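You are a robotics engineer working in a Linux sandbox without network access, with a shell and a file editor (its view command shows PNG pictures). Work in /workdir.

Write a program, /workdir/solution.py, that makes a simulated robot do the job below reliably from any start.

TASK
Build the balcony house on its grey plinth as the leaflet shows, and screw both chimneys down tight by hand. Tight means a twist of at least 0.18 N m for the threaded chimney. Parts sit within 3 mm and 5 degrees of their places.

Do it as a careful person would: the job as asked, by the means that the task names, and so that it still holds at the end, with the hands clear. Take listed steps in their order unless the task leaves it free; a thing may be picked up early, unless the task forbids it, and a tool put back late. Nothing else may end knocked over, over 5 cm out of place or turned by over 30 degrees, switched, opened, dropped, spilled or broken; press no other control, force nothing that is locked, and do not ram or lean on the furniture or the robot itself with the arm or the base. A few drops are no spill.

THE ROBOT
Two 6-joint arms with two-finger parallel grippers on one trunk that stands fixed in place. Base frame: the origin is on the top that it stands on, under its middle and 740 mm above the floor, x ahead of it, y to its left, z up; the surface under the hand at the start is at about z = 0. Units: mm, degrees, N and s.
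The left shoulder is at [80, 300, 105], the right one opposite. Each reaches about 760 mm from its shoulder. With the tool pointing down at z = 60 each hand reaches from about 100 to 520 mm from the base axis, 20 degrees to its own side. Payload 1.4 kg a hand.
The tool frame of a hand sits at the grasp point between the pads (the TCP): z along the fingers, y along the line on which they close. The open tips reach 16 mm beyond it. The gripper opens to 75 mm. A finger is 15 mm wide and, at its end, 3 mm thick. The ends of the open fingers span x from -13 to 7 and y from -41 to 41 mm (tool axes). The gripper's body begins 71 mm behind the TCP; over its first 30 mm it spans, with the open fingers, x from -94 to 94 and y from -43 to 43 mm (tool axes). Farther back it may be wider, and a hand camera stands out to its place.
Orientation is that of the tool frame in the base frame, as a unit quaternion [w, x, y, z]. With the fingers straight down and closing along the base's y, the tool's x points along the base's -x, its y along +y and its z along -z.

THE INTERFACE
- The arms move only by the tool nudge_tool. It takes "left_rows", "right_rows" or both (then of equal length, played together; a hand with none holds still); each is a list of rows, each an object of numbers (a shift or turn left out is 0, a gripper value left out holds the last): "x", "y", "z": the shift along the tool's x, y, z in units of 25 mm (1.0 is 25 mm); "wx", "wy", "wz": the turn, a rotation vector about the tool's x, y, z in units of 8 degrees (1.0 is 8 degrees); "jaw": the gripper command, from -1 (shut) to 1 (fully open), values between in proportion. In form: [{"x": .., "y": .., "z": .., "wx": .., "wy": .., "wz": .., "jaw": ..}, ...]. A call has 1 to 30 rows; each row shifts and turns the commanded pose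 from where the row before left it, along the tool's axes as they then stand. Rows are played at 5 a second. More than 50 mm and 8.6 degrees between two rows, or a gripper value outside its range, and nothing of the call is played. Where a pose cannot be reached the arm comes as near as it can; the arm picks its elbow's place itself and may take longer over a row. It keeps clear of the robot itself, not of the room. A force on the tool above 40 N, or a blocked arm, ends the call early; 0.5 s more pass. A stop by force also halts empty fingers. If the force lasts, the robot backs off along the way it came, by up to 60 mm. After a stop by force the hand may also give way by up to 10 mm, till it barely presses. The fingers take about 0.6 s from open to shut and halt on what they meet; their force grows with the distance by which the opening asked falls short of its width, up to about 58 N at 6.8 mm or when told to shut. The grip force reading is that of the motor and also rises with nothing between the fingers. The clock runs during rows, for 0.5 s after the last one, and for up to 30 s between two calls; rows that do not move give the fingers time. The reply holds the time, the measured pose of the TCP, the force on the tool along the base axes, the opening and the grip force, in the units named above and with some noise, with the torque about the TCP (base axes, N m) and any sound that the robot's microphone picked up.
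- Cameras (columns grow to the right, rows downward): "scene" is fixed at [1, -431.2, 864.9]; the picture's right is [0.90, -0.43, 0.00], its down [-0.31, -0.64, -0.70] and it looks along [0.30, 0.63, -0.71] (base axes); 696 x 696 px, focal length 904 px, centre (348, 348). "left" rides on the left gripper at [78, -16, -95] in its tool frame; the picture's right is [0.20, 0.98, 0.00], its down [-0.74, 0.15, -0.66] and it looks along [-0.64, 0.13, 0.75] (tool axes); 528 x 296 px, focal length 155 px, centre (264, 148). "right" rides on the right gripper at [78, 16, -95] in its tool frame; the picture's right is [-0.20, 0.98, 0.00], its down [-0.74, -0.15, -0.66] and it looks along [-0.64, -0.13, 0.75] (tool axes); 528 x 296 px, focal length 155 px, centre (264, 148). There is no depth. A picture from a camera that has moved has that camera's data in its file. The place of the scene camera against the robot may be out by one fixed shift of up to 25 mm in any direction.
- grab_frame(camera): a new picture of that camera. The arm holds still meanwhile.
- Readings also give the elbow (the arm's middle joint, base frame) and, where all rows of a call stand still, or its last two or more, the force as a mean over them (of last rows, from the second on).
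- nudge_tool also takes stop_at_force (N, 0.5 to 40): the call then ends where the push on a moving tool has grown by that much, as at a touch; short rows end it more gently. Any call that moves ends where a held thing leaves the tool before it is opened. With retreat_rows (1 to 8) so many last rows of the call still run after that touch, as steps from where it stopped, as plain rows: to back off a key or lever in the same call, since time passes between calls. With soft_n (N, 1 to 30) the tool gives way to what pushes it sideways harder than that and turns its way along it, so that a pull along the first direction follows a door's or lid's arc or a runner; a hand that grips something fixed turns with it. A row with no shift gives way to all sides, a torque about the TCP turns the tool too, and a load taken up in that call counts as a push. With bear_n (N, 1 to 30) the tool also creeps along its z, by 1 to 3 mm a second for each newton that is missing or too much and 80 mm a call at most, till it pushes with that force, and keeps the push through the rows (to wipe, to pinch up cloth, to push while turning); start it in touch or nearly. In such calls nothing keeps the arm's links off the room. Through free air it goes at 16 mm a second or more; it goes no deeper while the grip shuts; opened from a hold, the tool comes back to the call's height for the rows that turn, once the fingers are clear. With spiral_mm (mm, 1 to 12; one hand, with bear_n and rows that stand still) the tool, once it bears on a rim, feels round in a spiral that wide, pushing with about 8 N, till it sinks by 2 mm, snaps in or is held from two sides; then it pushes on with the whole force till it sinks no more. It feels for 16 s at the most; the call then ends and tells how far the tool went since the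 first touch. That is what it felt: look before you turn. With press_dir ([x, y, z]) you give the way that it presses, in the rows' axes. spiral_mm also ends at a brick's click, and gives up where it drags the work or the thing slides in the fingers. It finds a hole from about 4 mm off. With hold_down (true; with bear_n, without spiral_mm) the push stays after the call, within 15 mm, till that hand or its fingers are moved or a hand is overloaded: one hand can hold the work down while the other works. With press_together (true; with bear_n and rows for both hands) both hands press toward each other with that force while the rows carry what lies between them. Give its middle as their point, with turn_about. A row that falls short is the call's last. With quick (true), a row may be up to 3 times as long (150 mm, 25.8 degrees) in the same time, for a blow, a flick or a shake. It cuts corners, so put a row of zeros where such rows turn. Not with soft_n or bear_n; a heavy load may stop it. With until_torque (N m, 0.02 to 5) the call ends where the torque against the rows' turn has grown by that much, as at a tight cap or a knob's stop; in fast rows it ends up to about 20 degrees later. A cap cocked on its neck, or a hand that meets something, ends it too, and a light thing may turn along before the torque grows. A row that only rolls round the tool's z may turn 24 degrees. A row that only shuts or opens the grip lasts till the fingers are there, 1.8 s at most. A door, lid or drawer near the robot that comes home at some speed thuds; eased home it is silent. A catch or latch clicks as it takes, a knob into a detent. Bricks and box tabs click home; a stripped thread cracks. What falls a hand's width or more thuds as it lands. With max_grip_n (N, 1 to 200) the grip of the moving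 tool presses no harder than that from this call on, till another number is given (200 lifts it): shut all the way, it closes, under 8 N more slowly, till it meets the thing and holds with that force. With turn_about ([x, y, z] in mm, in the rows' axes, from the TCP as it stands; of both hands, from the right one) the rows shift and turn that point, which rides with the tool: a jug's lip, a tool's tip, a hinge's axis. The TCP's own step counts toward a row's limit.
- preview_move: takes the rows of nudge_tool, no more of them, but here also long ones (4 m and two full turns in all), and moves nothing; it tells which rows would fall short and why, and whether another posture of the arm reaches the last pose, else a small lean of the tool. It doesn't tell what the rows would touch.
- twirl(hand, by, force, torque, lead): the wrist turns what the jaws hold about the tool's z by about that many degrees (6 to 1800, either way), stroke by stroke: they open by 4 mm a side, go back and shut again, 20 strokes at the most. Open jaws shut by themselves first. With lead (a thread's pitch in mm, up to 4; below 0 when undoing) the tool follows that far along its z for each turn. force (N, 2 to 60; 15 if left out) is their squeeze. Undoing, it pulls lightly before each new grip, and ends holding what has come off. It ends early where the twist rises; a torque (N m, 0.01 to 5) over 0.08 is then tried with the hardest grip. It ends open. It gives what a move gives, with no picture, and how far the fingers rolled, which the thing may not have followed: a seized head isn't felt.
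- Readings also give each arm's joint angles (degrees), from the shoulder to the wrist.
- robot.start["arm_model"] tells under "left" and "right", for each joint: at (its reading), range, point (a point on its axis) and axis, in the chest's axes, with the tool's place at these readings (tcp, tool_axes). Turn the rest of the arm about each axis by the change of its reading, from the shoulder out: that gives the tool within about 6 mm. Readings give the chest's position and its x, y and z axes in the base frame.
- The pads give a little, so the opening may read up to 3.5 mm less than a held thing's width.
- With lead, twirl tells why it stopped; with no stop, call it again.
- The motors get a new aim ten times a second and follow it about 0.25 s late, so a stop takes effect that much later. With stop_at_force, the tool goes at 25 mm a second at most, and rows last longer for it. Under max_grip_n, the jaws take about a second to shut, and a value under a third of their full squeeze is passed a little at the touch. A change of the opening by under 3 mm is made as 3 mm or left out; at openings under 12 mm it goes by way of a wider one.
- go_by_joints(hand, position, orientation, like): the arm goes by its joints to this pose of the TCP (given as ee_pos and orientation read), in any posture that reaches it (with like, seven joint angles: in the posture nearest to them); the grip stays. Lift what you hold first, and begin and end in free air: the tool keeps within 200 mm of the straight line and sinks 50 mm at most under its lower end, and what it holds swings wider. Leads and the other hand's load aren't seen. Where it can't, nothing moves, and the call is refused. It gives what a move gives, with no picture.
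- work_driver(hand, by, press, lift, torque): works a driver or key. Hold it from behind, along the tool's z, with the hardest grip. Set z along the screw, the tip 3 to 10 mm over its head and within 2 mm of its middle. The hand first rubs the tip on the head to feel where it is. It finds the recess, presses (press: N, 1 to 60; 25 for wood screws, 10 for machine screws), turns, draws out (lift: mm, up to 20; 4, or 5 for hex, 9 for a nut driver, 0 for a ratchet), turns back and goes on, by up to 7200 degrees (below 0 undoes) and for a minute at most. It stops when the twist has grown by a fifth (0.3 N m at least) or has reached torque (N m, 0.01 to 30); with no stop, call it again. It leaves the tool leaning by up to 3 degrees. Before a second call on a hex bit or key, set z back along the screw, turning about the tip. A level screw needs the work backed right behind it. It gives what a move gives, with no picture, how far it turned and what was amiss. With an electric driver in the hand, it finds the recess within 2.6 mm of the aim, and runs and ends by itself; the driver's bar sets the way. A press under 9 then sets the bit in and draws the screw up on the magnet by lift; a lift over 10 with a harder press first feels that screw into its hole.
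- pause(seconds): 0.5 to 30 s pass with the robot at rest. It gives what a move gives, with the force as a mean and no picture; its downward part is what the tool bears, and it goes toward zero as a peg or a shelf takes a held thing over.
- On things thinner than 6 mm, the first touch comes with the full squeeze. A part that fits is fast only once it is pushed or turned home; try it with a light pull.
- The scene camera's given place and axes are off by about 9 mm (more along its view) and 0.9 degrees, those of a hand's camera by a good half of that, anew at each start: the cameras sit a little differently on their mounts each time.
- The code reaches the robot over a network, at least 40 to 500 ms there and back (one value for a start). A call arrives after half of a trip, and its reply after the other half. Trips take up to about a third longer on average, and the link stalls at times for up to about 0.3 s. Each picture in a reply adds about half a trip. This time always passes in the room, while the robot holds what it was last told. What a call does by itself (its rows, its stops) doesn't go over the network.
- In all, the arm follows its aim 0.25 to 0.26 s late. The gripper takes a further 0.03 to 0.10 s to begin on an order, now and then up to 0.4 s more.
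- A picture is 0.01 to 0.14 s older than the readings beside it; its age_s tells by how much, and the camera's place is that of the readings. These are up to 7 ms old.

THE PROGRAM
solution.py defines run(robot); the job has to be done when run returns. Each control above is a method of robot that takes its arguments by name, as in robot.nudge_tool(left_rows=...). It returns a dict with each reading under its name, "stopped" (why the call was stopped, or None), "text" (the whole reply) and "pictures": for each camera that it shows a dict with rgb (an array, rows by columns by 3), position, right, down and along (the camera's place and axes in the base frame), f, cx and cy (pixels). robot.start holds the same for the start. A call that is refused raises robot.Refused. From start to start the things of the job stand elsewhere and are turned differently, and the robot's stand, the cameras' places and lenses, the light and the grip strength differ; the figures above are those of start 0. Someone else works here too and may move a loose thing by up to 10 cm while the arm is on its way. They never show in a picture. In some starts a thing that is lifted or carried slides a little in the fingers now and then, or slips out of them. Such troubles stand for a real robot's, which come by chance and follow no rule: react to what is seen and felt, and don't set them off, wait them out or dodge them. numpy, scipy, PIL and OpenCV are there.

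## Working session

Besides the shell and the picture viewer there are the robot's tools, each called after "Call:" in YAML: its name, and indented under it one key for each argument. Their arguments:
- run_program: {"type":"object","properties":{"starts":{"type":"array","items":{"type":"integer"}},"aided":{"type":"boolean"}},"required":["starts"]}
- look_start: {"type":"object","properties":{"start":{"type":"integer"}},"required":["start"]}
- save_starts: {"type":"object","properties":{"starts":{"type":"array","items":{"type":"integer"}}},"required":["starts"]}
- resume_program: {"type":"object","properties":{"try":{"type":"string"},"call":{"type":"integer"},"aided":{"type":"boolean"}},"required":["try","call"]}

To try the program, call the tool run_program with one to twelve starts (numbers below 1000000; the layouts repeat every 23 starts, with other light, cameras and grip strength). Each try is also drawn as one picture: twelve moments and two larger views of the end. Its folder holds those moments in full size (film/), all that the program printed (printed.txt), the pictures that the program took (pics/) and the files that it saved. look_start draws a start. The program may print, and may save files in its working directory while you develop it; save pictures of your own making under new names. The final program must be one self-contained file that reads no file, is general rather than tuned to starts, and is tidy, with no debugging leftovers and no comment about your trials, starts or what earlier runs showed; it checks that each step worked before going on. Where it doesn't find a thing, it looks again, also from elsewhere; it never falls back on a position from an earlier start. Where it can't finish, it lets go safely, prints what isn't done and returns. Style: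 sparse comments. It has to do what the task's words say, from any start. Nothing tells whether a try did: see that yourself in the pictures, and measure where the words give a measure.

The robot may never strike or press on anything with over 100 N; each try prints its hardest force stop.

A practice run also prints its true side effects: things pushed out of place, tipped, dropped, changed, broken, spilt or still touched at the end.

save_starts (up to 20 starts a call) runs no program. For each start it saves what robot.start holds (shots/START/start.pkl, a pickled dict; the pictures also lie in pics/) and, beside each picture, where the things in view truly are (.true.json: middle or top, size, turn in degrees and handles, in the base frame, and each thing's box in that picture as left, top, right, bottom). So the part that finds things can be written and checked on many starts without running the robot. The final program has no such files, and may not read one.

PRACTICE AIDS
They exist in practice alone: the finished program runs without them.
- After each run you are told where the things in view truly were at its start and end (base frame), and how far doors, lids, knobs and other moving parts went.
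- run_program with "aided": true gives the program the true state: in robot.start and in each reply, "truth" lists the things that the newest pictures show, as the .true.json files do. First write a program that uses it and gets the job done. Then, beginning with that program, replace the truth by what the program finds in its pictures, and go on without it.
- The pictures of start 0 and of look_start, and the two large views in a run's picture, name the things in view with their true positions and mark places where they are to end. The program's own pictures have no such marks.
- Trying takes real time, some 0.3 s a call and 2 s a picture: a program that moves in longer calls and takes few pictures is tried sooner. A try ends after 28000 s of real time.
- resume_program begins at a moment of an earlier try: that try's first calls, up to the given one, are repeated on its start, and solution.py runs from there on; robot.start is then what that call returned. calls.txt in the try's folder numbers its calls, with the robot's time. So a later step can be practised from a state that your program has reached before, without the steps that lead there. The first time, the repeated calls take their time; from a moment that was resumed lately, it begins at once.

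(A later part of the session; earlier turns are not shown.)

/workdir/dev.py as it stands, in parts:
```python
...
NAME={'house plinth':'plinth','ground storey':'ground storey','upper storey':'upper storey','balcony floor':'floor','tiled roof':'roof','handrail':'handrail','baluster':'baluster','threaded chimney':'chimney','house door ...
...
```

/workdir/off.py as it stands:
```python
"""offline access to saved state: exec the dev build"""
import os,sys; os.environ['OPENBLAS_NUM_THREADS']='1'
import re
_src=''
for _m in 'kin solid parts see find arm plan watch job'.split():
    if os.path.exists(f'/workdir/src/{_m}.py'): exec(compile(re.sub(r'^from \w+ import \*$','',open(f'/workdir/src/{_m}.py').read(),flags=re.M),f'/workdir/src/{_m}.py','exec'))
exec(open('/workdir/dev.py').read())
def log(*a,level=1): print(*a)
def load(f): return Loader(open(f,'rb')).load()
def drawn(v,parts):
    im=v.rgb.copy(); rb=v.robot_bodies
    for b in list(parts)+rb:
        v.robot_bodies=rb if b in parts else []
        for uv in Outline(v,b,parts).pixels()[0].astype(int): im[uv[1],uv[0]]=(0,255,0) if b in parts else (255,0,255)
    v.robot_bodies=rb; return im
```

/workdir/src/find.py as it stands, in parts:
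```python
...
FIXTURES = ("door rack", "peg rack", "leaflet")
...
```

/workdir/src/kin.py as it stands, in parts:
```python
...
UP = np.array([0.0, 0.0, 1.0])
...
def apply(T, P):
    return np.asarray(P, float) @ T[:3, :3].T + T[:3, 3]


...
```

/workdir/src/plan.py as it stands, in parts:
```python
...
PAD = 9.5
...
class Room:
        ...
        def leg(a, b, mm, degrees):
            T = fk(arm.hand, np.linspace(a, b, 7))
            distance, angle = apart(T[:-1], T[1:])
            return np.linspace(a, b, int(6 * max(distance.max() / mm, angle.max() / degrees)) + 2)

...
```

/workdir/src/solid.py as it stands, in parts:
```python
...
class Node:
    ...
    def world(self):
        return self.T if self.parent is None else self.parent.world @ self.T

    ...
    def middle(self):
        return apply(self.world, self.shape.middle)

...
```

View /workdir/v/a.png

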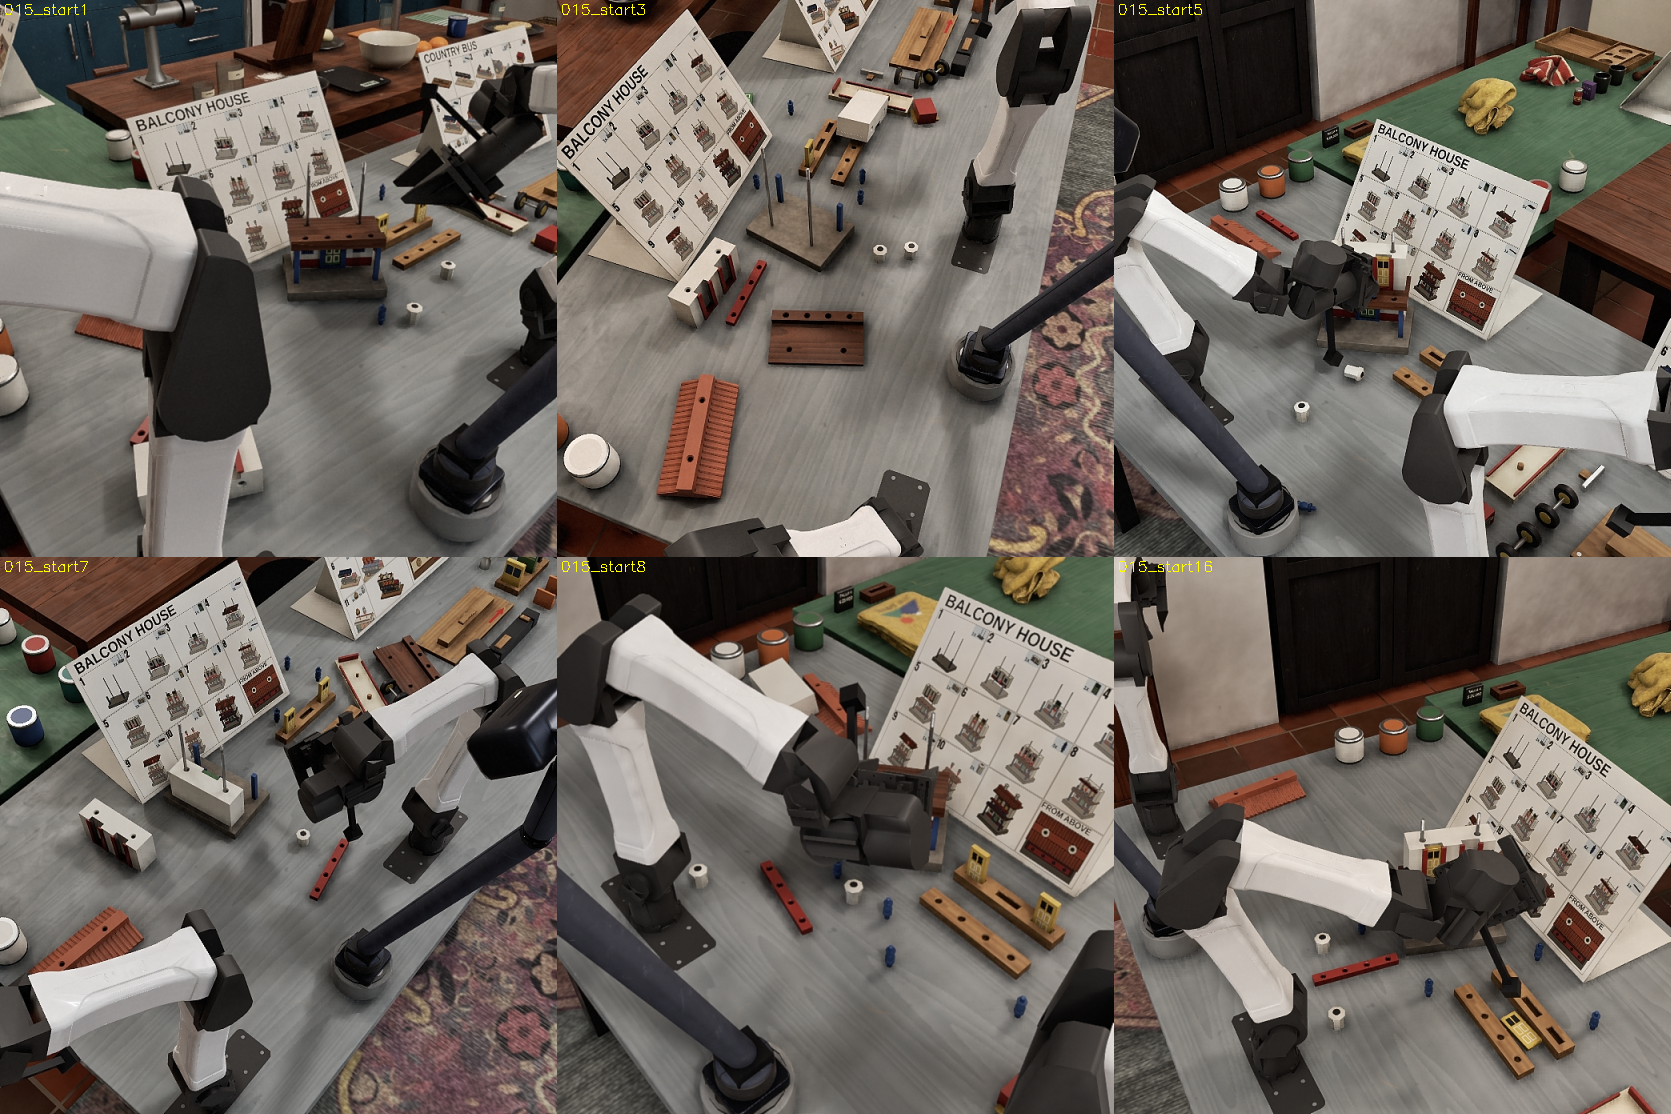

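```bash
cd /workdir && cat > t5.py <<'E'
exec(open('off.py').read())
import glob,re
for s in (1,3,5,7,8,16):
    d=f'runs/015_start{s}'
    cks=sorted(int(f.split('_')[-1][:-4]) for f in glob.glob(d+'/ck_*')); vs=sorted(int(f.split('_')[-1][:-4]) for f in glob.glob(d+'/views_*'))
    job=load(f'{d}/ck_{cks[1]}.pkl'); print(s,'strip',job.strip.ravel(),[(p.name,p.middle[:2].round()) for p in job.parts if p.name in FIXTURES])
    for l in open(d+'/log.txt'):
        if 'left the tool' in l:
            c=int(l[1:].split()[0]); job=load(f'{d}/ck_{min(k for k in cks if k>=c)}.pkl'); p=job.leg.part
            print('   drop',c,p.name,'at',p.middle.round(),'tilt',np.degrees(np.arccos(p.world[2,2])).round(),'low',apply(p.world,p.shape.corners)[:,2].min().round(),'pinch',apply(job.leg.grasp,PAD*UP),end=' -> ')
            v=[k for k in vs if c<=k<c+25]
            if v:
                _,_,tr=load(f'{d}/views_{v[0]}.pkl'); print([(t['centre'],t['tilt']) for t in tr if NAME.get(t['name'])==p.name])
            else: print()
E
timeout 300 python t5.py; for s in 19 21; do grep -v '^     [a-z]' runs/015_start$s/log.txt | tr -s ' ' | grep -A16 'LEG chimney' | grep 'TRUE\|twisted\|gauge' | cut -c1-150; echo; done; grep -h -A1 twisted runs/015_start{2,11,18,22}/log.txt | tr -s ' '| cut -c1-130
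```

```text
1 strip [  40.   -904.93  455.    218.86] [('peg rack', array([ 345., -408.])), ('leaflet', array([ 574., -898.])), ('door rack', array([ 338., -820.])), ('leaflet', array([ 647., -227.]))]
   drop 403 upper storey at [146.  -7. 157.] tilt 79.0 low 78.0 pinch [ 0. -6. 36.] -> 
3 strip [  40.   -934.3   455.    346.25] [('peg rack', array([ 346., -409.])), ('door rack', array([ 342., -849.])), ('leaflet', array([ 645., -208.]))]
   drop 113 ground storey at [223. 162. 522.] tilt 45.0 low 446.0 pinch [-42.     1.65  54.  ] -> [([279.0, 218.0, 70.0], 90)]
   drop 382 ground storey at [ 373. -414.  303.] tilt 49.0 low 247.0 pinch [-54.     1.65  52.  ] -> 
5 strip [ 40.   -91.71 455.   692.53] [('peg rack', array([354.,  -7.])), ('leaflet', array([624., 225.])), ('door rack', array([424.,  -7.]))]
   drop 121 ground storey at [199.  23. 216.] tilt 4.0 low 176.0 pinch [-42.     1.65  54.  ] -> [([288.0, 40.0, 23.0], 90)]
7 strip [  40.   -968.25  455.    362.34] [('peg rack', array([ 357., -403.])), ('door rack', array([ 360., -883.])), ('leaflet', array([ 624., -234.])), ('leaflet', array([ 592., -849.]))]
   drop 168 floor at [314.  12.  64.] tilt 0.0 low 54.0 pinch [  0.  -37.5  14.6] -> [([317.0, 7.0, 9.0], 0)]
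8 strip [  40.   -130.94  455.    758.49] [('peg rack', array([355.,  -5.])), ('leaflet', array([623., 156.])), ('door rack', array([425.,  36.]))]
   drop 208 upper storey at [425. 420. 113.] tilt 1.0 low 76.0 pinch [ 0.  0. 54.] -> [([460.0, 419.0, 28.0], 83)]
   drop 641 upper storey at [194. 486. 217.] tilt 47.0 low 138.0 pinch [ 0. -6. 36.] -> 
16 strip [  40.   -493.3   455.    339.33] [('peg rack', array([ 357., -408.])), ('door rack', array([ 427., -408.])), ('leaflet', array([ 635., -184.]))]
   drop 106 ground storey at [358. 111. 251.] tilt 28.0 low 209.0 pinch [-42.     1.65  54.  ] -> [([334.0, 209.0, 23.0], 90)]
   drop 325 floor at [261.  98.  96.] tilt 1.0 low 86.0 pinch [  0.  -37.5  14.6] -> 
   drop 500 shutter at [ 427. -466.  109.] tilt 1.0 low 78.0 pinch [ 0.  0. 56.] -> 
[653 783s cpu54] TRUE rel [-0.58 1.11 11.49] -112.0 tilt 1 est [-0.25 0.41 11.73] plinth [411.0, -197.0, 106.0] -128.0
[654 784s cpu54] TRUE rel [0.03 0.32 4.49] -111.0 tilt 0 est [ 0.81 -0.55 4.47] plinth [411.0, -197.0, 106.0] -128.0
[655 786s cpu54] twisted 6.86 6.57
[655 786s cpu54] TRUE rel [-0.28 0.68 4.49] -109.0 tilt 0 est [1.81 2.25 4.23] plinth [420.0, -214.0, 106.0] -111.0
[801 1001s cpu60] TRUE rel [-0.53 0.75 10.49] 68.0 tilt 0 est [ 0.2 -0.36 11.07] plinth [420.0, -214.0, 106.0] -112.0
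[802 1003s cpu60] TRUE rel [-2.03 4.46 8.49] 68.0 tilt 2 est [-1.08 3.62 8.15] plinth [420.0, -214.0, 106.0] -112.0
[803 1004s cpu60] twisted 10.53 10.03
[803 1004s cpu60] TRUE rel [-4.44 2.41 8.49] 93.0 tilt 4 est [-2.65 2. 7.75] plinth [420.0, -214.0, 106.0] -112.0

[572 702s cpu53] TRUE rel [ 1.18 0.72 11.49] -22.0 tilt 1 est [ 0.39 0.32 11.04] plinth [395.0, 202.0, 106.0] -160.0
[573 704s cpu53] TRUE rel [ 0.5 -1.16 4.49] -22.0 tilt 0 est [-1.32 -0.43 4.73] plinth [396.0, 202.0, 106.0] -160.0
[574 705s cpu53] twisted 7.04 6.46
[574 705s cpu53] TRUE rel [0.16 0.69 4.49] -20.0 tilt 0 est [-1.12 2.14 4.14] plinth [395.0, 182.0, 106.0] -142.0
[727 929s cpu61] TRUE rel [ 0.52 -1.16 10.49] -158.0 tilt 0 est [ 0.36 -0.42 11.06] plinth [400.0, 191.0, 106.0] -150.0
[728 931s cpu61] TRUE rel [-1.95 2.57 8.49] -158.0 tilt 2 est [-0.8 3.71 8.2 ] plinth [400.0, 191.0, 106.0] -150.0
[729 932s cpu61] twisted 10.45 9.95
[729 932s cpu61] TRUE rel [-4.31 0.47 8.49] -132.0 tilt 3 est [-3.08 1.32 7.81] plinth [400.0, 191.0, 106.0] -150.0

[617 900s cpu59] twisted 9.64 6.27
[617 900s cpu59] TRUE rel [-0.4 -0.63 4.49] -10.0 tilt 0 est [ 4.03 -0.32 3.95] plinth [378.0, 127.0, 106.0] -60.0
--
[749 1136s cpu66] twisted 6.06 5.32
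[749 1136s cpu66] TRUE rel [0.05 0.21 4.49] 115.0 tilt 0 est [ 7.59 -2.67 3.01] plinth [372.0, 103.0, 106.0] -44.0
--
[581 703s cpu81] twisted 9.5 6.24
[581 703s cpu81] TRUE rel [ 0.59 -0.33 4.49] 170.0 tilt 0 est [ 4.2 -3.09 3.86] plinth [440.0, 279.0, 106.0] -32.0
--
[720 909s cpu89] twisted 6.34 6.11
[720 909s cpu89] TRUE rel [ 0.61 -0.14 4.49] -155.0 tilt 0 est [ 3.02 -2.25 3.73] plinth [442.0, 258.0, 106.0] -14.0
--
[616 758s cpu66] twisted 6.44 6.44
[616 758s cpu66] TRUE rel [-0.66 0.07 4.49] 116.0 tilt 0 est [ 3.13 -2.91 4.06] plinth [355.0, 76.0, 106.0] -67.0
--
[750 966s cpu73] twisted 6.22 6.69
[750 966s cpu73] TRUE rel [-0.02 -0.11 4.49] -110.0 tilt 0 est [-9.29 -8.85 4.12] plinth [332.0, 75.0, 106.0] -54.0
--
[641 1034s cpu74] twisted 6.78 6.34
[641 1034s cpu74] TRUE rel [-0.47 0.38 4.49] 26.0 tilt 0 est [5.79 4.53 4.03] plinth [431.0, 128.0, 106.0] -44.0
--
[771 1289s cpu84] twisted 6.51 6.08
[771 1289s cpu84] TRUE rel [ 0.41 -0.37 4.49] 115.0 tilt 0 est [ 3.89 -2.58 3.71] plinth [430.0, 109.0, 106.0] -27.0
```

```bash
cd /workdir; ls; wc -l src/*; cat build.py
```

```text
__pycache__
an2.py
an5.py
build.py
col.npz
data6.py
dev.py
dry.py
ed.py
exp1.py
fing.pkl
lastpics.py
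lay.py
off.py
old
par.json
pics
probe4.py
probe5.py
probe6.py
probe7.py
probelib.py
resume.txt
runs
shots
slips.py
solution.py
src
start0
t1.py
t2.py
t3.py
t4.py
t5.py
t_find.py
t_search.py
t_site.py
v
vw.py
  128 src/arm.py
  183 src/find.py
  442 src/job.py
  155 src/kin.py
   80 src/parts.py
  394 src/plan.py
  293 src/see.py
  124 src/solid.py
  240 src/watch.py
 2039 total
Screwing (run 014): pitch 1 mm, ~1470 deg to seat, then torque_z reading rises 0.0064 Nm/deg (running 0.04+-0.025, sticking noise 0.07); house turns at 0.45; no crack at 0.46. 90 deg strokes at lean 42 feasible (+-60). Sim ~1.9 s real per sim s with whole house.
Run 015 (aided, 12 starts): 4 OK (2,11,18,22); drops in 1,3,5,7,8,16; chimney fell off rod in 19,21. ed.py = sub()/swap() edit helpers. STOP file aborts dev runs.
import sys,re
def build(mods,extra='',dev=True):
    out=[]
    for m in mods:
        s=open(f'/workdir/src/{m}.py').read()
        s=re.sub(r'^from \w+ import \*\n+','',s,flags=re.M)
        if not dev: s=''.join(l for l in s.splitlines(True) if not l.rstrip().endswith('# DEV'))
        out.append(s.rstrip()+'\n')
    head="import os\nos.environ['OPENBLAS_NUM_THREADS']='1'\n" if dev else ''
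    open('/workdir/solution.py','w').write(head+'\n\n'.join(out)+extra)
ALL='kin solid parts see find arm plan watch job'.split()
if __name__=='__main__':
    a=sys.argv[1:]
    if a and a[0]=='final': build(ALL,dev=False)
    else: build(ALL[:ALL.index(a[0])+1],''.join('\n\n'+open(f).read() for f in a[1:]))
```

```bash
cd /workdir; cat src/job.py
```

```text
from watch import *

# ---------------------------------------------------------------- handling parts

OVER_ENTRY = 18.0
GRIP_SPREAD = (1.2, 0.4, 1.2, 0.6, 1.5, 0.6)
SLIDE_SPREAD = (6, 0.3, 6, 0.5, 10, 0.5)
FINE = (4.0, 2.5, 1.5, 1.2)


class Handler(Watch):
    def __init__(self, robot):
        super().__init__(robot)
        self.fitted, self.leg = {}, None

    @property
    def plinth(self):
        return self.named("plinth")[0]

    def house(self):
        return [self.plinth, *self.fitted.values()]

    def seat(self, step):
        return self.named(step.host)[0].world @ shift(step.seat)

    def lose(self, part, why):
        self.forget(part)
        raise Setback(f"the {part.name} {why}")

    def refind(self, part, views):
        """Refines where a loose part lies."""
        before = part.T
        part.ground(2.5, 2.5)
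        outlines = align(views, [part], [part] + [view.node for view in views], self.parts, FINE)
        merit = rate(part, [o for o in outlines if o.view is views[-1]], views[-1:], self.parts)
        log("refind", part.name, twist(inv(before) @ part.T), merit, getattr(part, "dbg", 0))  # DEV
        snap("refind" + part.name, views, outlines) if len(views) > 1 or (merit or 0) < 0.4 else 0  # DEV
        if merit is not None and merit < 0.3:
            part.T = before
            self.lose(part, "is not where it was")

    def refind_house(self, views, without=None):
        """Refines where the house stands, searching ever wider if it has been moved."""
        plinth, before, tries = self.plinth, self.plinth.T, []
        bodies = [part for part in self.house() if part is not without]
        for slide, view in [(0, None), *itertools.product((6, 20, 45, 60), views)]:
            plinth.T, views[-1].node.T = before, views[-1].node.prior
            if slide:
                Matcher(view).search(bodies, plinth, (slide, slide, 0, 0, 0, slide / 3), self.parts, (5.0, 2.4, 1.6))
            plinth.ground(2, 1.5)
            outlines = align(views, bodies, [plinth, views[-1].node], self.parts, FINE)
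            tries.append((agreement(outlines)[0], plinth.T))
            doubtful = any(share < 0.68 and amount > 60 for share, amount in (agreement(outlines, None, v) for v in views))
            if max(t[0] for t in tries) > 0.6 and (len(tries) > len(views) or not doubtful):
                break
        share, plinth.T = max(tries, key=lambda t: t[0])
        log("house", twist(inv(before) @ plinth.T), np.array([t[0] for t in tries]), [np.round(agreement(outlines, None, v), 2) for v in views])  # DEV
        if share < 0.4:
            plinth.T = before
            raise Setback("the house is not to be seen in its place")

    def grip(self, arm, part, take, opening, width):
        """Comes down on a part from above, looking at it on the way, and shuts the jaws."""
        self.travel(self.use(arm), arm.joints(raised(part.world @ take, TABLE_RISE)), opening)
        planned, views = part.world, [self.look(arm)]
        self.refind(part, views)
        over = min(apply(part.world, part.shape.corners)[:, 2].max() - apply(part.world @ take, PAD * UP)[2] + 14, 50)
        arm.settle(raised(part.world @ take, over), 2.0)
        views.append(self.look(arm))
        self.refind(part, views)
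        if self.take_stock([views[-1], self.scene()]) or apart(planned @ take, part.world @ take)[0] > 6:
            raise Setback("a part has been moved")
        if norm((arm.tool - part.world @ take)[:2, 3]) > 2:
            arm.settle(raised(part.world @ take, over), 1.5)
        arm.settle(part.world @ take, 1.0, 12)
        log("at grasp", twist(inv(part.world @ take) @ arm.tool), (arm.tool - part.world @ take)[:3, 3])  # DEV
        arm.jaws(0)
        log("shut", arm.width, width, (arm.tool - part.world @ take)[:3, 3])  # DEV
        if not -4.5 < arm.width - width < 3.5:
            arm.jaws(opening)
            raise Setback(f"the {part.name} is not in the fingers as it should be")

    def pick(self, leg):
        arm, part, self.leg = leg.arm, leg.part, leg
        self.grip(arm, part, leg.take, leg.opening, leg.width)
        off = apply(inv(arm.tool) @ part.world @ leg.take, PAD * UP) * (1, 0, 1)
        part.parent = Node(shift(off), arm.node, GRIP_SPREAD)
        part.T, arm.held = shift(-PAD * UP) @ inv(leg.grasp), part
        arm.line(raised(arm.tool, TABLE_RISE), 16)
        self.measure_hold(arm)

    def slipped(self, arm):
        return arm.held and arm.width < self.leg.width - 5

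    def measure_hold(self, arm, at_house=False):
        """Refines where the held part sits in the fingers, and where the house stands."""
        if self.slipped(arm):
            raise Setback(f"the {arm.held.name} slipped out of the fingers")
        part, hold, views = arm.held, arm.held.parent, [self.look(arm)]
        if at_house:
            views.append(self.scene())
            self.refind_house(views)
        before, tries = hold.T, []
        for widen in (0, 0.5, 1, 2):
            hold.T = before
            if widen:
                Matcher(views[0], part.shape.paint[0]).search([part], hold, widen * np.array(SLIDE_SPREAD), self.parts)
            hold.put(hold.T, GRIP_SPREAD)
            outlines = align(views[:1], [part], [hold], self.parts, FINE)
            share, amount = agreement(outlines)
            tries.append((share * amount ** 0.3, hold.T, hold.prior))
            if share > 0.62:
                break
        hold.T, hold.prior = max(tries, key=lambda t: t[0])[1:]
        if at_house:
            self.plinth.ground(1.0, 0.6)
            outlines = align(views, [part, *self.house()], [hold, self.plinth, views[1].node], self.parts, FINE[1:])
        log("hold", part.name, twist(shift(-PAD * UP) @ hold.T), twist(tries[0][1])[4], np.array([t[0] for t in tries]), [np.round(agreement(outlines, part, v), 2) for v in views])  # DEV
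        snap("hold" + part.name, views, outlines)  # DEV

    def let_go(self, arm, rise):
        part = arm.held
        part.T, part.parent, arm.held = part.world, None, None
        arm.jaws(opening_for(self.leg.width))
        arm.line(raised(arm.tool, rise), 20)

    def tool_for(self, arm, pose):
        return pose @ inv(arm.held.world) @ arm.tool

    def lower(self, arm, tool, height, step):
        """Goes down to a height over a tool pose; tells how far short of it the hand stays."""
        arm.line(raised(tool, height), step)
        log("lower", height, (arm.tool - raised(tool, height))[:3, 3], rotvec((arm.tool @ inv(tool))[:3, :3]), arm.force)  # DEV
        return arm.tool[2, 3] - tool[2, 3] - height

    def set_down(self, arm, place):
        part = arm.held
        self.travel(arm, arm.joints(raised(self.tool_for(arm, place), TABLE_RISE)))
        self.measure_hold(arm)
        arm.settle(raised(self.tool_for(arm, place), 8), 2.0)
        self.lower(arm, self.tool_for(arm, place), -2.5, 5)
        arm.ease()
        self.let_go(arm, TABLE_RISE)
        part.T = place
        self.refind(part, [self.look(arm)])

    def put_aside(self, arm):
        """Sets the held part down wherever that can be done as it sits in the fingers."""
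        self.measure_hold(arm)
        places, crowding = self.free_places(arm.held, 300)
        cost = crowding + self.strain(arm, self.tool_for(arm, places), opening_for(arm.width), self.obstacles(arm), TABLE_RISE)
        if not (cost < np.inf).any():
            raise Setback(f"found no place to put the {arm.held.name} down")
        self.set_down(arm, places[cost.argmin()])


# ---------------------------------------------------------------- the job

FEEL_OFFSETS = [(0, 0), (0, 0), (1.3, 0), (-1.3, 0), (0, 1.3), (0, -1.3), (1.8, 1.8), (-1.8, -1.8), (1.8, -1.8), (-1.8, 1.8)]
SEAT_PLAY = 2.2
THREAD_START = 4.5
STROKE = 90.0
SNUG, TIGHT = 0.12, 0.31
MOST_SETBACKS = 14


class Job(Handler):
    def __init__(self, robot):
        super().__init__(robot)
        self.drag, self.tight, self.turned, self.faults = None, set(), collections.Counter(), []

    def fit(self, leg, step):
        """Brings the held part over its guide, feels it in and lowers it to its seat."""
        arm, part = leg.arm, leg.part
        planned = self.seat(step) @ leg.twin @ leg.grasp

        def seated():
            self.measure_hold(arm, True)
            tool = self.tool_for(arm, self.seat(step) @ leg.twin)
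            slid, swung = apart(leg.grasp, inv(part.world) @ arm.tool)
            if slid > 9 or swung > 12 or apart(planned, tool)[0] > 25:
                raise Setback(f"the {part.name} has slid in the fingers, or the house has moved")
            return tool

        self.travel(arm, arm.joints(raised(planned, step.entry + OVER_ENTRY)))
        tool, inside = seated(), max(step.entry - 10, -2.5)
        for offset in FEEL_OFFSETS:
            arm.settle(raised(tool, step.entry + 7), 1.5, 8)
            tool = shift(self.plinth.world[:3, :2] @ offset) @ seated()
            arm.settle(raised(tool, step.entry + 4), 0.5, 8)
            self.dev_relative(part, step)  # DEV
            lag = self.lower(arm, tool, inside, 4)
            if step.name == "chimney":
                self.dev_relative(part, step)  # DEV
                axis = shift(part.world[:3, 3])
                arm.play(arm.joints(axis @ rz(np.linspace(5, 25, 5)) @ inv(axis) @ raised(tool, inside)))
                log("twisted", lag, arm.tool[2, 3] - tool[2, 3] - inside); self.dev_relative(part, step); arm.ease(); self.measure_hold(arm, True)  # DEV
                break
            if lag < 5:
                break
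            arm.line(raised(tool, step.entry + 10), 8)
        else:
            raise Setback(f"the {part.name} would not go in")
        bottom = step.release + planned[2, 3] - tool[2, 3] if step.release else -2.5
        for height in np.linspace(inside, bottom, math.ceil((inside - bottom) / 45) + 1)[1:]:
            if self.lower(arm, tool, height, 9) > 14:
                break
        arm.ease()
        self.dev_relative(part, step)  # DEV

    def gauge(self, arm, step, heights):
        """Tells how high over its seat a fitted part stands; None if it is not on its guide."""
        part, level = self.fitted[step], (inv(self.plinth.world) @ self.seat(step))[2, 3]
        seated = raised(part.T, level - part.T[2, 3])
        for again in range(3):
            part.T, tries = seated, []
            views = [shot.view for shot in self.tour(arm, [part.middle] * 2, 260)] if again else [self.look(arm)]
            views.append(self.scene())
            self.refind_house(views, part)
            for height in heights:
                part.put(raised(seated, height), (0.5, 0.5, 3, 0.6, 0.6, 6 if step.name == "chimney" else 0.5))
                outlines = align(views, [part], [part], self.parts, FINE[1:])
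                merit = rate(part, outlines, views, self.parts) or 0
                tries.append((merit * agreement(outlines)[1] ** 0.3, merit, part.T))
                if height > 4 + step.release and max(t[1] for t in tries) > 0.62:
                    break
            _, merit, part.T = max(tries, key=lambda t: t[0])
            high = part.T[2, 3] - level
            log("gauge", part.name, twist(inv(seated) @ part.T), merit, [(round(t[1], 2), round(t[2][2, 3] - level, 1)) for t in tries[:4]], getattr(part, "dbg", 0))  # DEV
            snap("gauge" + part.name, views, [Outline(v, part, self.parts) for v in views])  # DEV
            self.dev_relative(part, step)  # DEV
            if merit > 0.35 if again else merit > 0.45 and high < rest_height(step) + SEAT_PLAY:
                return high
        return None

    def confirm(self, leg, step):
        """Sees that a part has gone home, and helps it down if it hasn't."""
        arm, part, seat = leg.arm, leg.part, self.seat(step)
        twin = rz(heading((inv(seat) @ part.T)[:, 0])) if step.name == "chimney" else leg.twin
        part.T, part.parent, self.fitted[step] = inv(self.plinth.world) @ seat @ twin, self.plinth, part
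        opening = 0 if step.release else opening_for(leg.width)
        for last in (False, False, True):
            high = self.gauge(arm, step, np.arange(0, step.entry + 2, 3.5))
            if high is None:
                del self.fitted[step]
                self.lose(part, "is not in its place")
            if high < rest_height(step) + SEAT_PLAY:
                part.T = raised(part.T, rest_height(step) - high)
                return
            if last:
                return self.faults.append(f"the {part.name} sits {high:.0f} mm high")
            on_top = part.shape.high[0, 2] - apply(leg.grasp, PAD * UP)[2] + 8
            tool = raised(part.world @ leg.grasp, on_top if step.release else 0)
            self.travel(arm, arm.joints(raised(tool, 45)), opening)
            arm.settle(tool, 1.0, 8)
            arm.jaws(0)
            self.lower(arm, tool, rest_height(step) - high - 6, 4)
            arm.ease()
            arm.jaws(opening)
            arm.line(raised(arm.tool, 50))

    def screw(self, step):
        """Gives a chimney some strokes, and small steps once it grows snug, till it is tight."""
        arm, part = self.use(self.builder()), self.fitted[step]
        width = PINCHES["chimney"][0][2]
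        opening, outward = opening_for(width), heading(part.middle - arm.foot)

        def tools(yaw, height=0.0):
            return shift(part.middle + (7 + height) * UP) @ rz(yaw) @ ry(180 - lean) @ shift(-PAD * UP)

        def swing(a, b, height, **options):
            arc = np.linspace(a, b, math.ceil(abs(b - a) / 7.6 + 0.01) + 1)[1:]
            return arm.play(arm.joints(tools(arc, height)), **options)

        ways = []
        for lean, start in itertools.product(TURNING_LEAN + np.array([0, -7, 7, 14]), outward + np.arange(15, 76, 15)):
            arc = tools(start - np.linspace(0, STROKE, 7))
            ways.append((self.strain(arm, arc, opening, self.things([part]), 35).max(), lean, start))
        cost, lean, start = min(ways, key=lambda way: way[0])
        if cost == np.inf:
            raise Setback("there is no room to turn the chimney")
        yaw = start - (start - heading(part.world[:, 0])) % 45
        self.travel(arm, arm.joints(tools(yaw, 35)), opening)
        arm.settle(tools(yaw, 20), 2.0)
        twists = []
        for stroke in range(6):
            if stroke:
                swing(yaw, start, 0)
                yaw = start
            if norm((arm.tool - tools(yaw))[:3, 3] * (1, 1, 0.4)) > 1.6:
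                arm.settle(tools(yaw), 1.2, 12)
            arm.jaws(0)
            if abs(arm.width - width) > 5.5:
                raise Setback("the chimney is not between the fingers")
            first = heading(arm.tool[:, 2])
            if not twists or twists[-1] < SNUG:
                swing(yaw, start - STROKE, -2, until_torque=SNUG)
                twists.append(arm.torque[2])
                yaw += wrap(heading(arm.tool[:, 2]) - yaw)
            while yaw > start - STROKE + 3 and not is_tight(twists):
                swing(yaw, yaw - 7.5, -2)
                twists.append(arm.torque[2])
                yaw -= 7.5
            if twists[-1] > SNUG:
                arm.ease()
            angle = wrap(first - heading(arm.tool[:, 2]))
            part.T = raised(part.T @ rz(-angle), -angle / 360)
            self.turned[step] += angle
            log("stroke", self.turned[step], arm.width, np.array(twists[-8:]), (arm.tool - tools(yaw))[:3, 3])  # DEV
            arm.jaws(opening)
            if is_tight(twists):
                break
        arm.line(raised(arm.tool, 35))
        high = self.gauge(arm, step, (0, 2.2, THREAD_START))
        if high is None:
            del self.fitted[step], self.turned[step]
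            self.lose(part, "has come off its rod")
        if is_tight(twists):
            if high > 3 and self.turned[step] < 900:
                raise Setback("the chimney binds before it is down")
            self.tight.add(step)
        elif self.turned[step] > 3000:
            raise Setback("the chimney does not come tight")

    def slide_plinth(self):
        drag, plinth = self.drag, self.plinth
        arm, opening = drag.arm, opening_for(drag.width)
        self.grip(arm, plinth, drag.grasp, opening, drag.width)
        grasp = inv(plinth.world) @ arm.tool
        tools = drag.path @ grasp
        arm.play(arm.joints(np.concatenate([straight(a, b, 4)[1:] for a, b in zip(tools, tools[1:])])))
        arm.line(tools[-1])
        arm.ease()
        plinth.T, self.drag, self.reserved = arm.tool @ inv(grasp), None, self.reserved[-2:]
        log("dragged", twist(inv(drag.path[-1]) @ plinth.T), arm.width)  # DEV
        arm.jaws(opening)
        arm.line(raised(arm.tool, TABLE_RISE))
        self.refind_house([self.look(arm), self.scene()])

    def prepare_site(self):
        if self.drag is None:
            self.drag = self.plan_drag(self.plinth)
            self.reserved = [hulls("plinth", T)[0] for T in self.drag.path] + [
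                capsule(np.eye(4), self.drag.path[-1][:3, 3], self.drag.arm.foot, 45)]
            log("drag planned", apart(self.drag.path[0], self.drag.path[-1]))  # DEV
        in_way = [p for p in self.loose() if not p.racked and sweep_gaps(self.drag.path[None, 1:], p)[0] < 6]
        if in_way:
            self.carry(self.next_leg(in_way[0]))
        else:
            self.slide_plinth()

    def carry(self, leg, step=None):
        log("LEG", leg.part.name, leg.arm.hand, "final" if leg.final else leg.place[:2, 3], "pinch", apply(leg.grasp, PAD * UP), "lean", np.degrees(np.arccos(-leg.grasp[2, 2])), self.dbg)  # DEV
        self.pick(leg)
        if not leg.final:
            return self.set_down(leg.arm, leg.place @ leg.twin)
        try:
            self.fit(leg, step)
        except Setback:
            if not self.slipped(leg.arm) or norm((leg.part.world - self.seat(step))[:2, 3]) > 6:
                raise
        self.let_go(leg.arm, min(step.entry + OVER_ENTRY, 60))
        self.confirm(leg, step)

    def undone(self):
        return [step for step in STEPS if step not in (self.tight if step.name == "chimney" else self.fitted)]

    def advance(self, step):
        if self.strip is None:
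            return self.survey()
        if step in self.fitted:
            return self.screw(step)
        parts = [part for part in self.loose() if part.name == step.name]
        if not parts or not self.named("plinth"):
            raise Setback(f"the {'plinth' if parts else step.name} is not to be found")
        if not self.fitted and not self.handy(self.plinth, 7):
            return self.prepare_site()
        seat = self.seat(step)
        part = min(parts, key=lambda p: norm(p.middle - seat[:3, 3]))
        self.carry(self.next_leg(part, raised(seat, step.release), step.entry - step.release + OVER_ENTRY), step)

    def clear_hands(self):
        for arm in self.arms:
            if self.slipped(arm):
                self.forget(arm.held)
                arm.held = None
            cramped = self.clearance(arm, arm.q[None], arm.width, self.obstacles(arm), CLUTTER_HEIGHT)[0] < 8
            if cramped and not arm.held:
                arm.jaws(opening_for(arm.width) if arm.squeeze > 5 else arm.width)
            if cramped:
                arm.line(raised(arm.tool, 50), 12)
            if arm.held:
                self.put_aside(arm)

    def recover(self):
        """Frees the hands after a setback, and finds the house and the parts again."""
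        self.drag = None
        self.clear_hands()
        if self.strip is not None:
            if self.fitted:
                shots = self.tour(self.builder(), [self.plinth.middle], 300)
                self.refind_house([shot.view for shot in shots] + [self.scene()])
            self.search()

    def build(self):
        setbacks, shaken = 0, False
        for _ in range(90):
            checkpoint(self)  # DEV
            if not self.undone() or setbacks > MOST_SETBACKS:
                break
            try:
                if shaken:
                    self.recover()
                shaken = False
                self.advance(self.undone()[0])
            except (Setback, self.robot.Refused) as why:
                print("Setback:", why)
                log("SETBACK", why); versus_truth(self)  # DEV
                setbacks, shaken = setbacks + 1, True

    def finish(self):
        for action in [self.clear_hands] + [functools.partial(self.park, arm) for arm in self.arms]:
            with contextlib.suppress(Setback, self.robot.Refused):
                action()
        left = self.faults + [f"a {step.name} is not {'tight' if step in self.fitted else 'fitted'}" for step in self.undone()]
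        print("Not done: " + ", ".join(left) if left else "The house is built and both chimneys are tight.")
    def dev_relative(self, part, step): relative_truth(self, part, step)  # DEV


def rest_height(step):
    return THREAD_START if step.name == "chimney" else 0.0


def is_tight(twists):
    """Tight by two readings in a row, or by a lasting lower one when the house turns along."""
    return sum(twists[-2:]) > 2 * TIGHT or len(twists) > 4 and min(twists[-5:]) > 0.22


def run(robot):
    job = Job(robot)
    job.build()
    job.finish()
```

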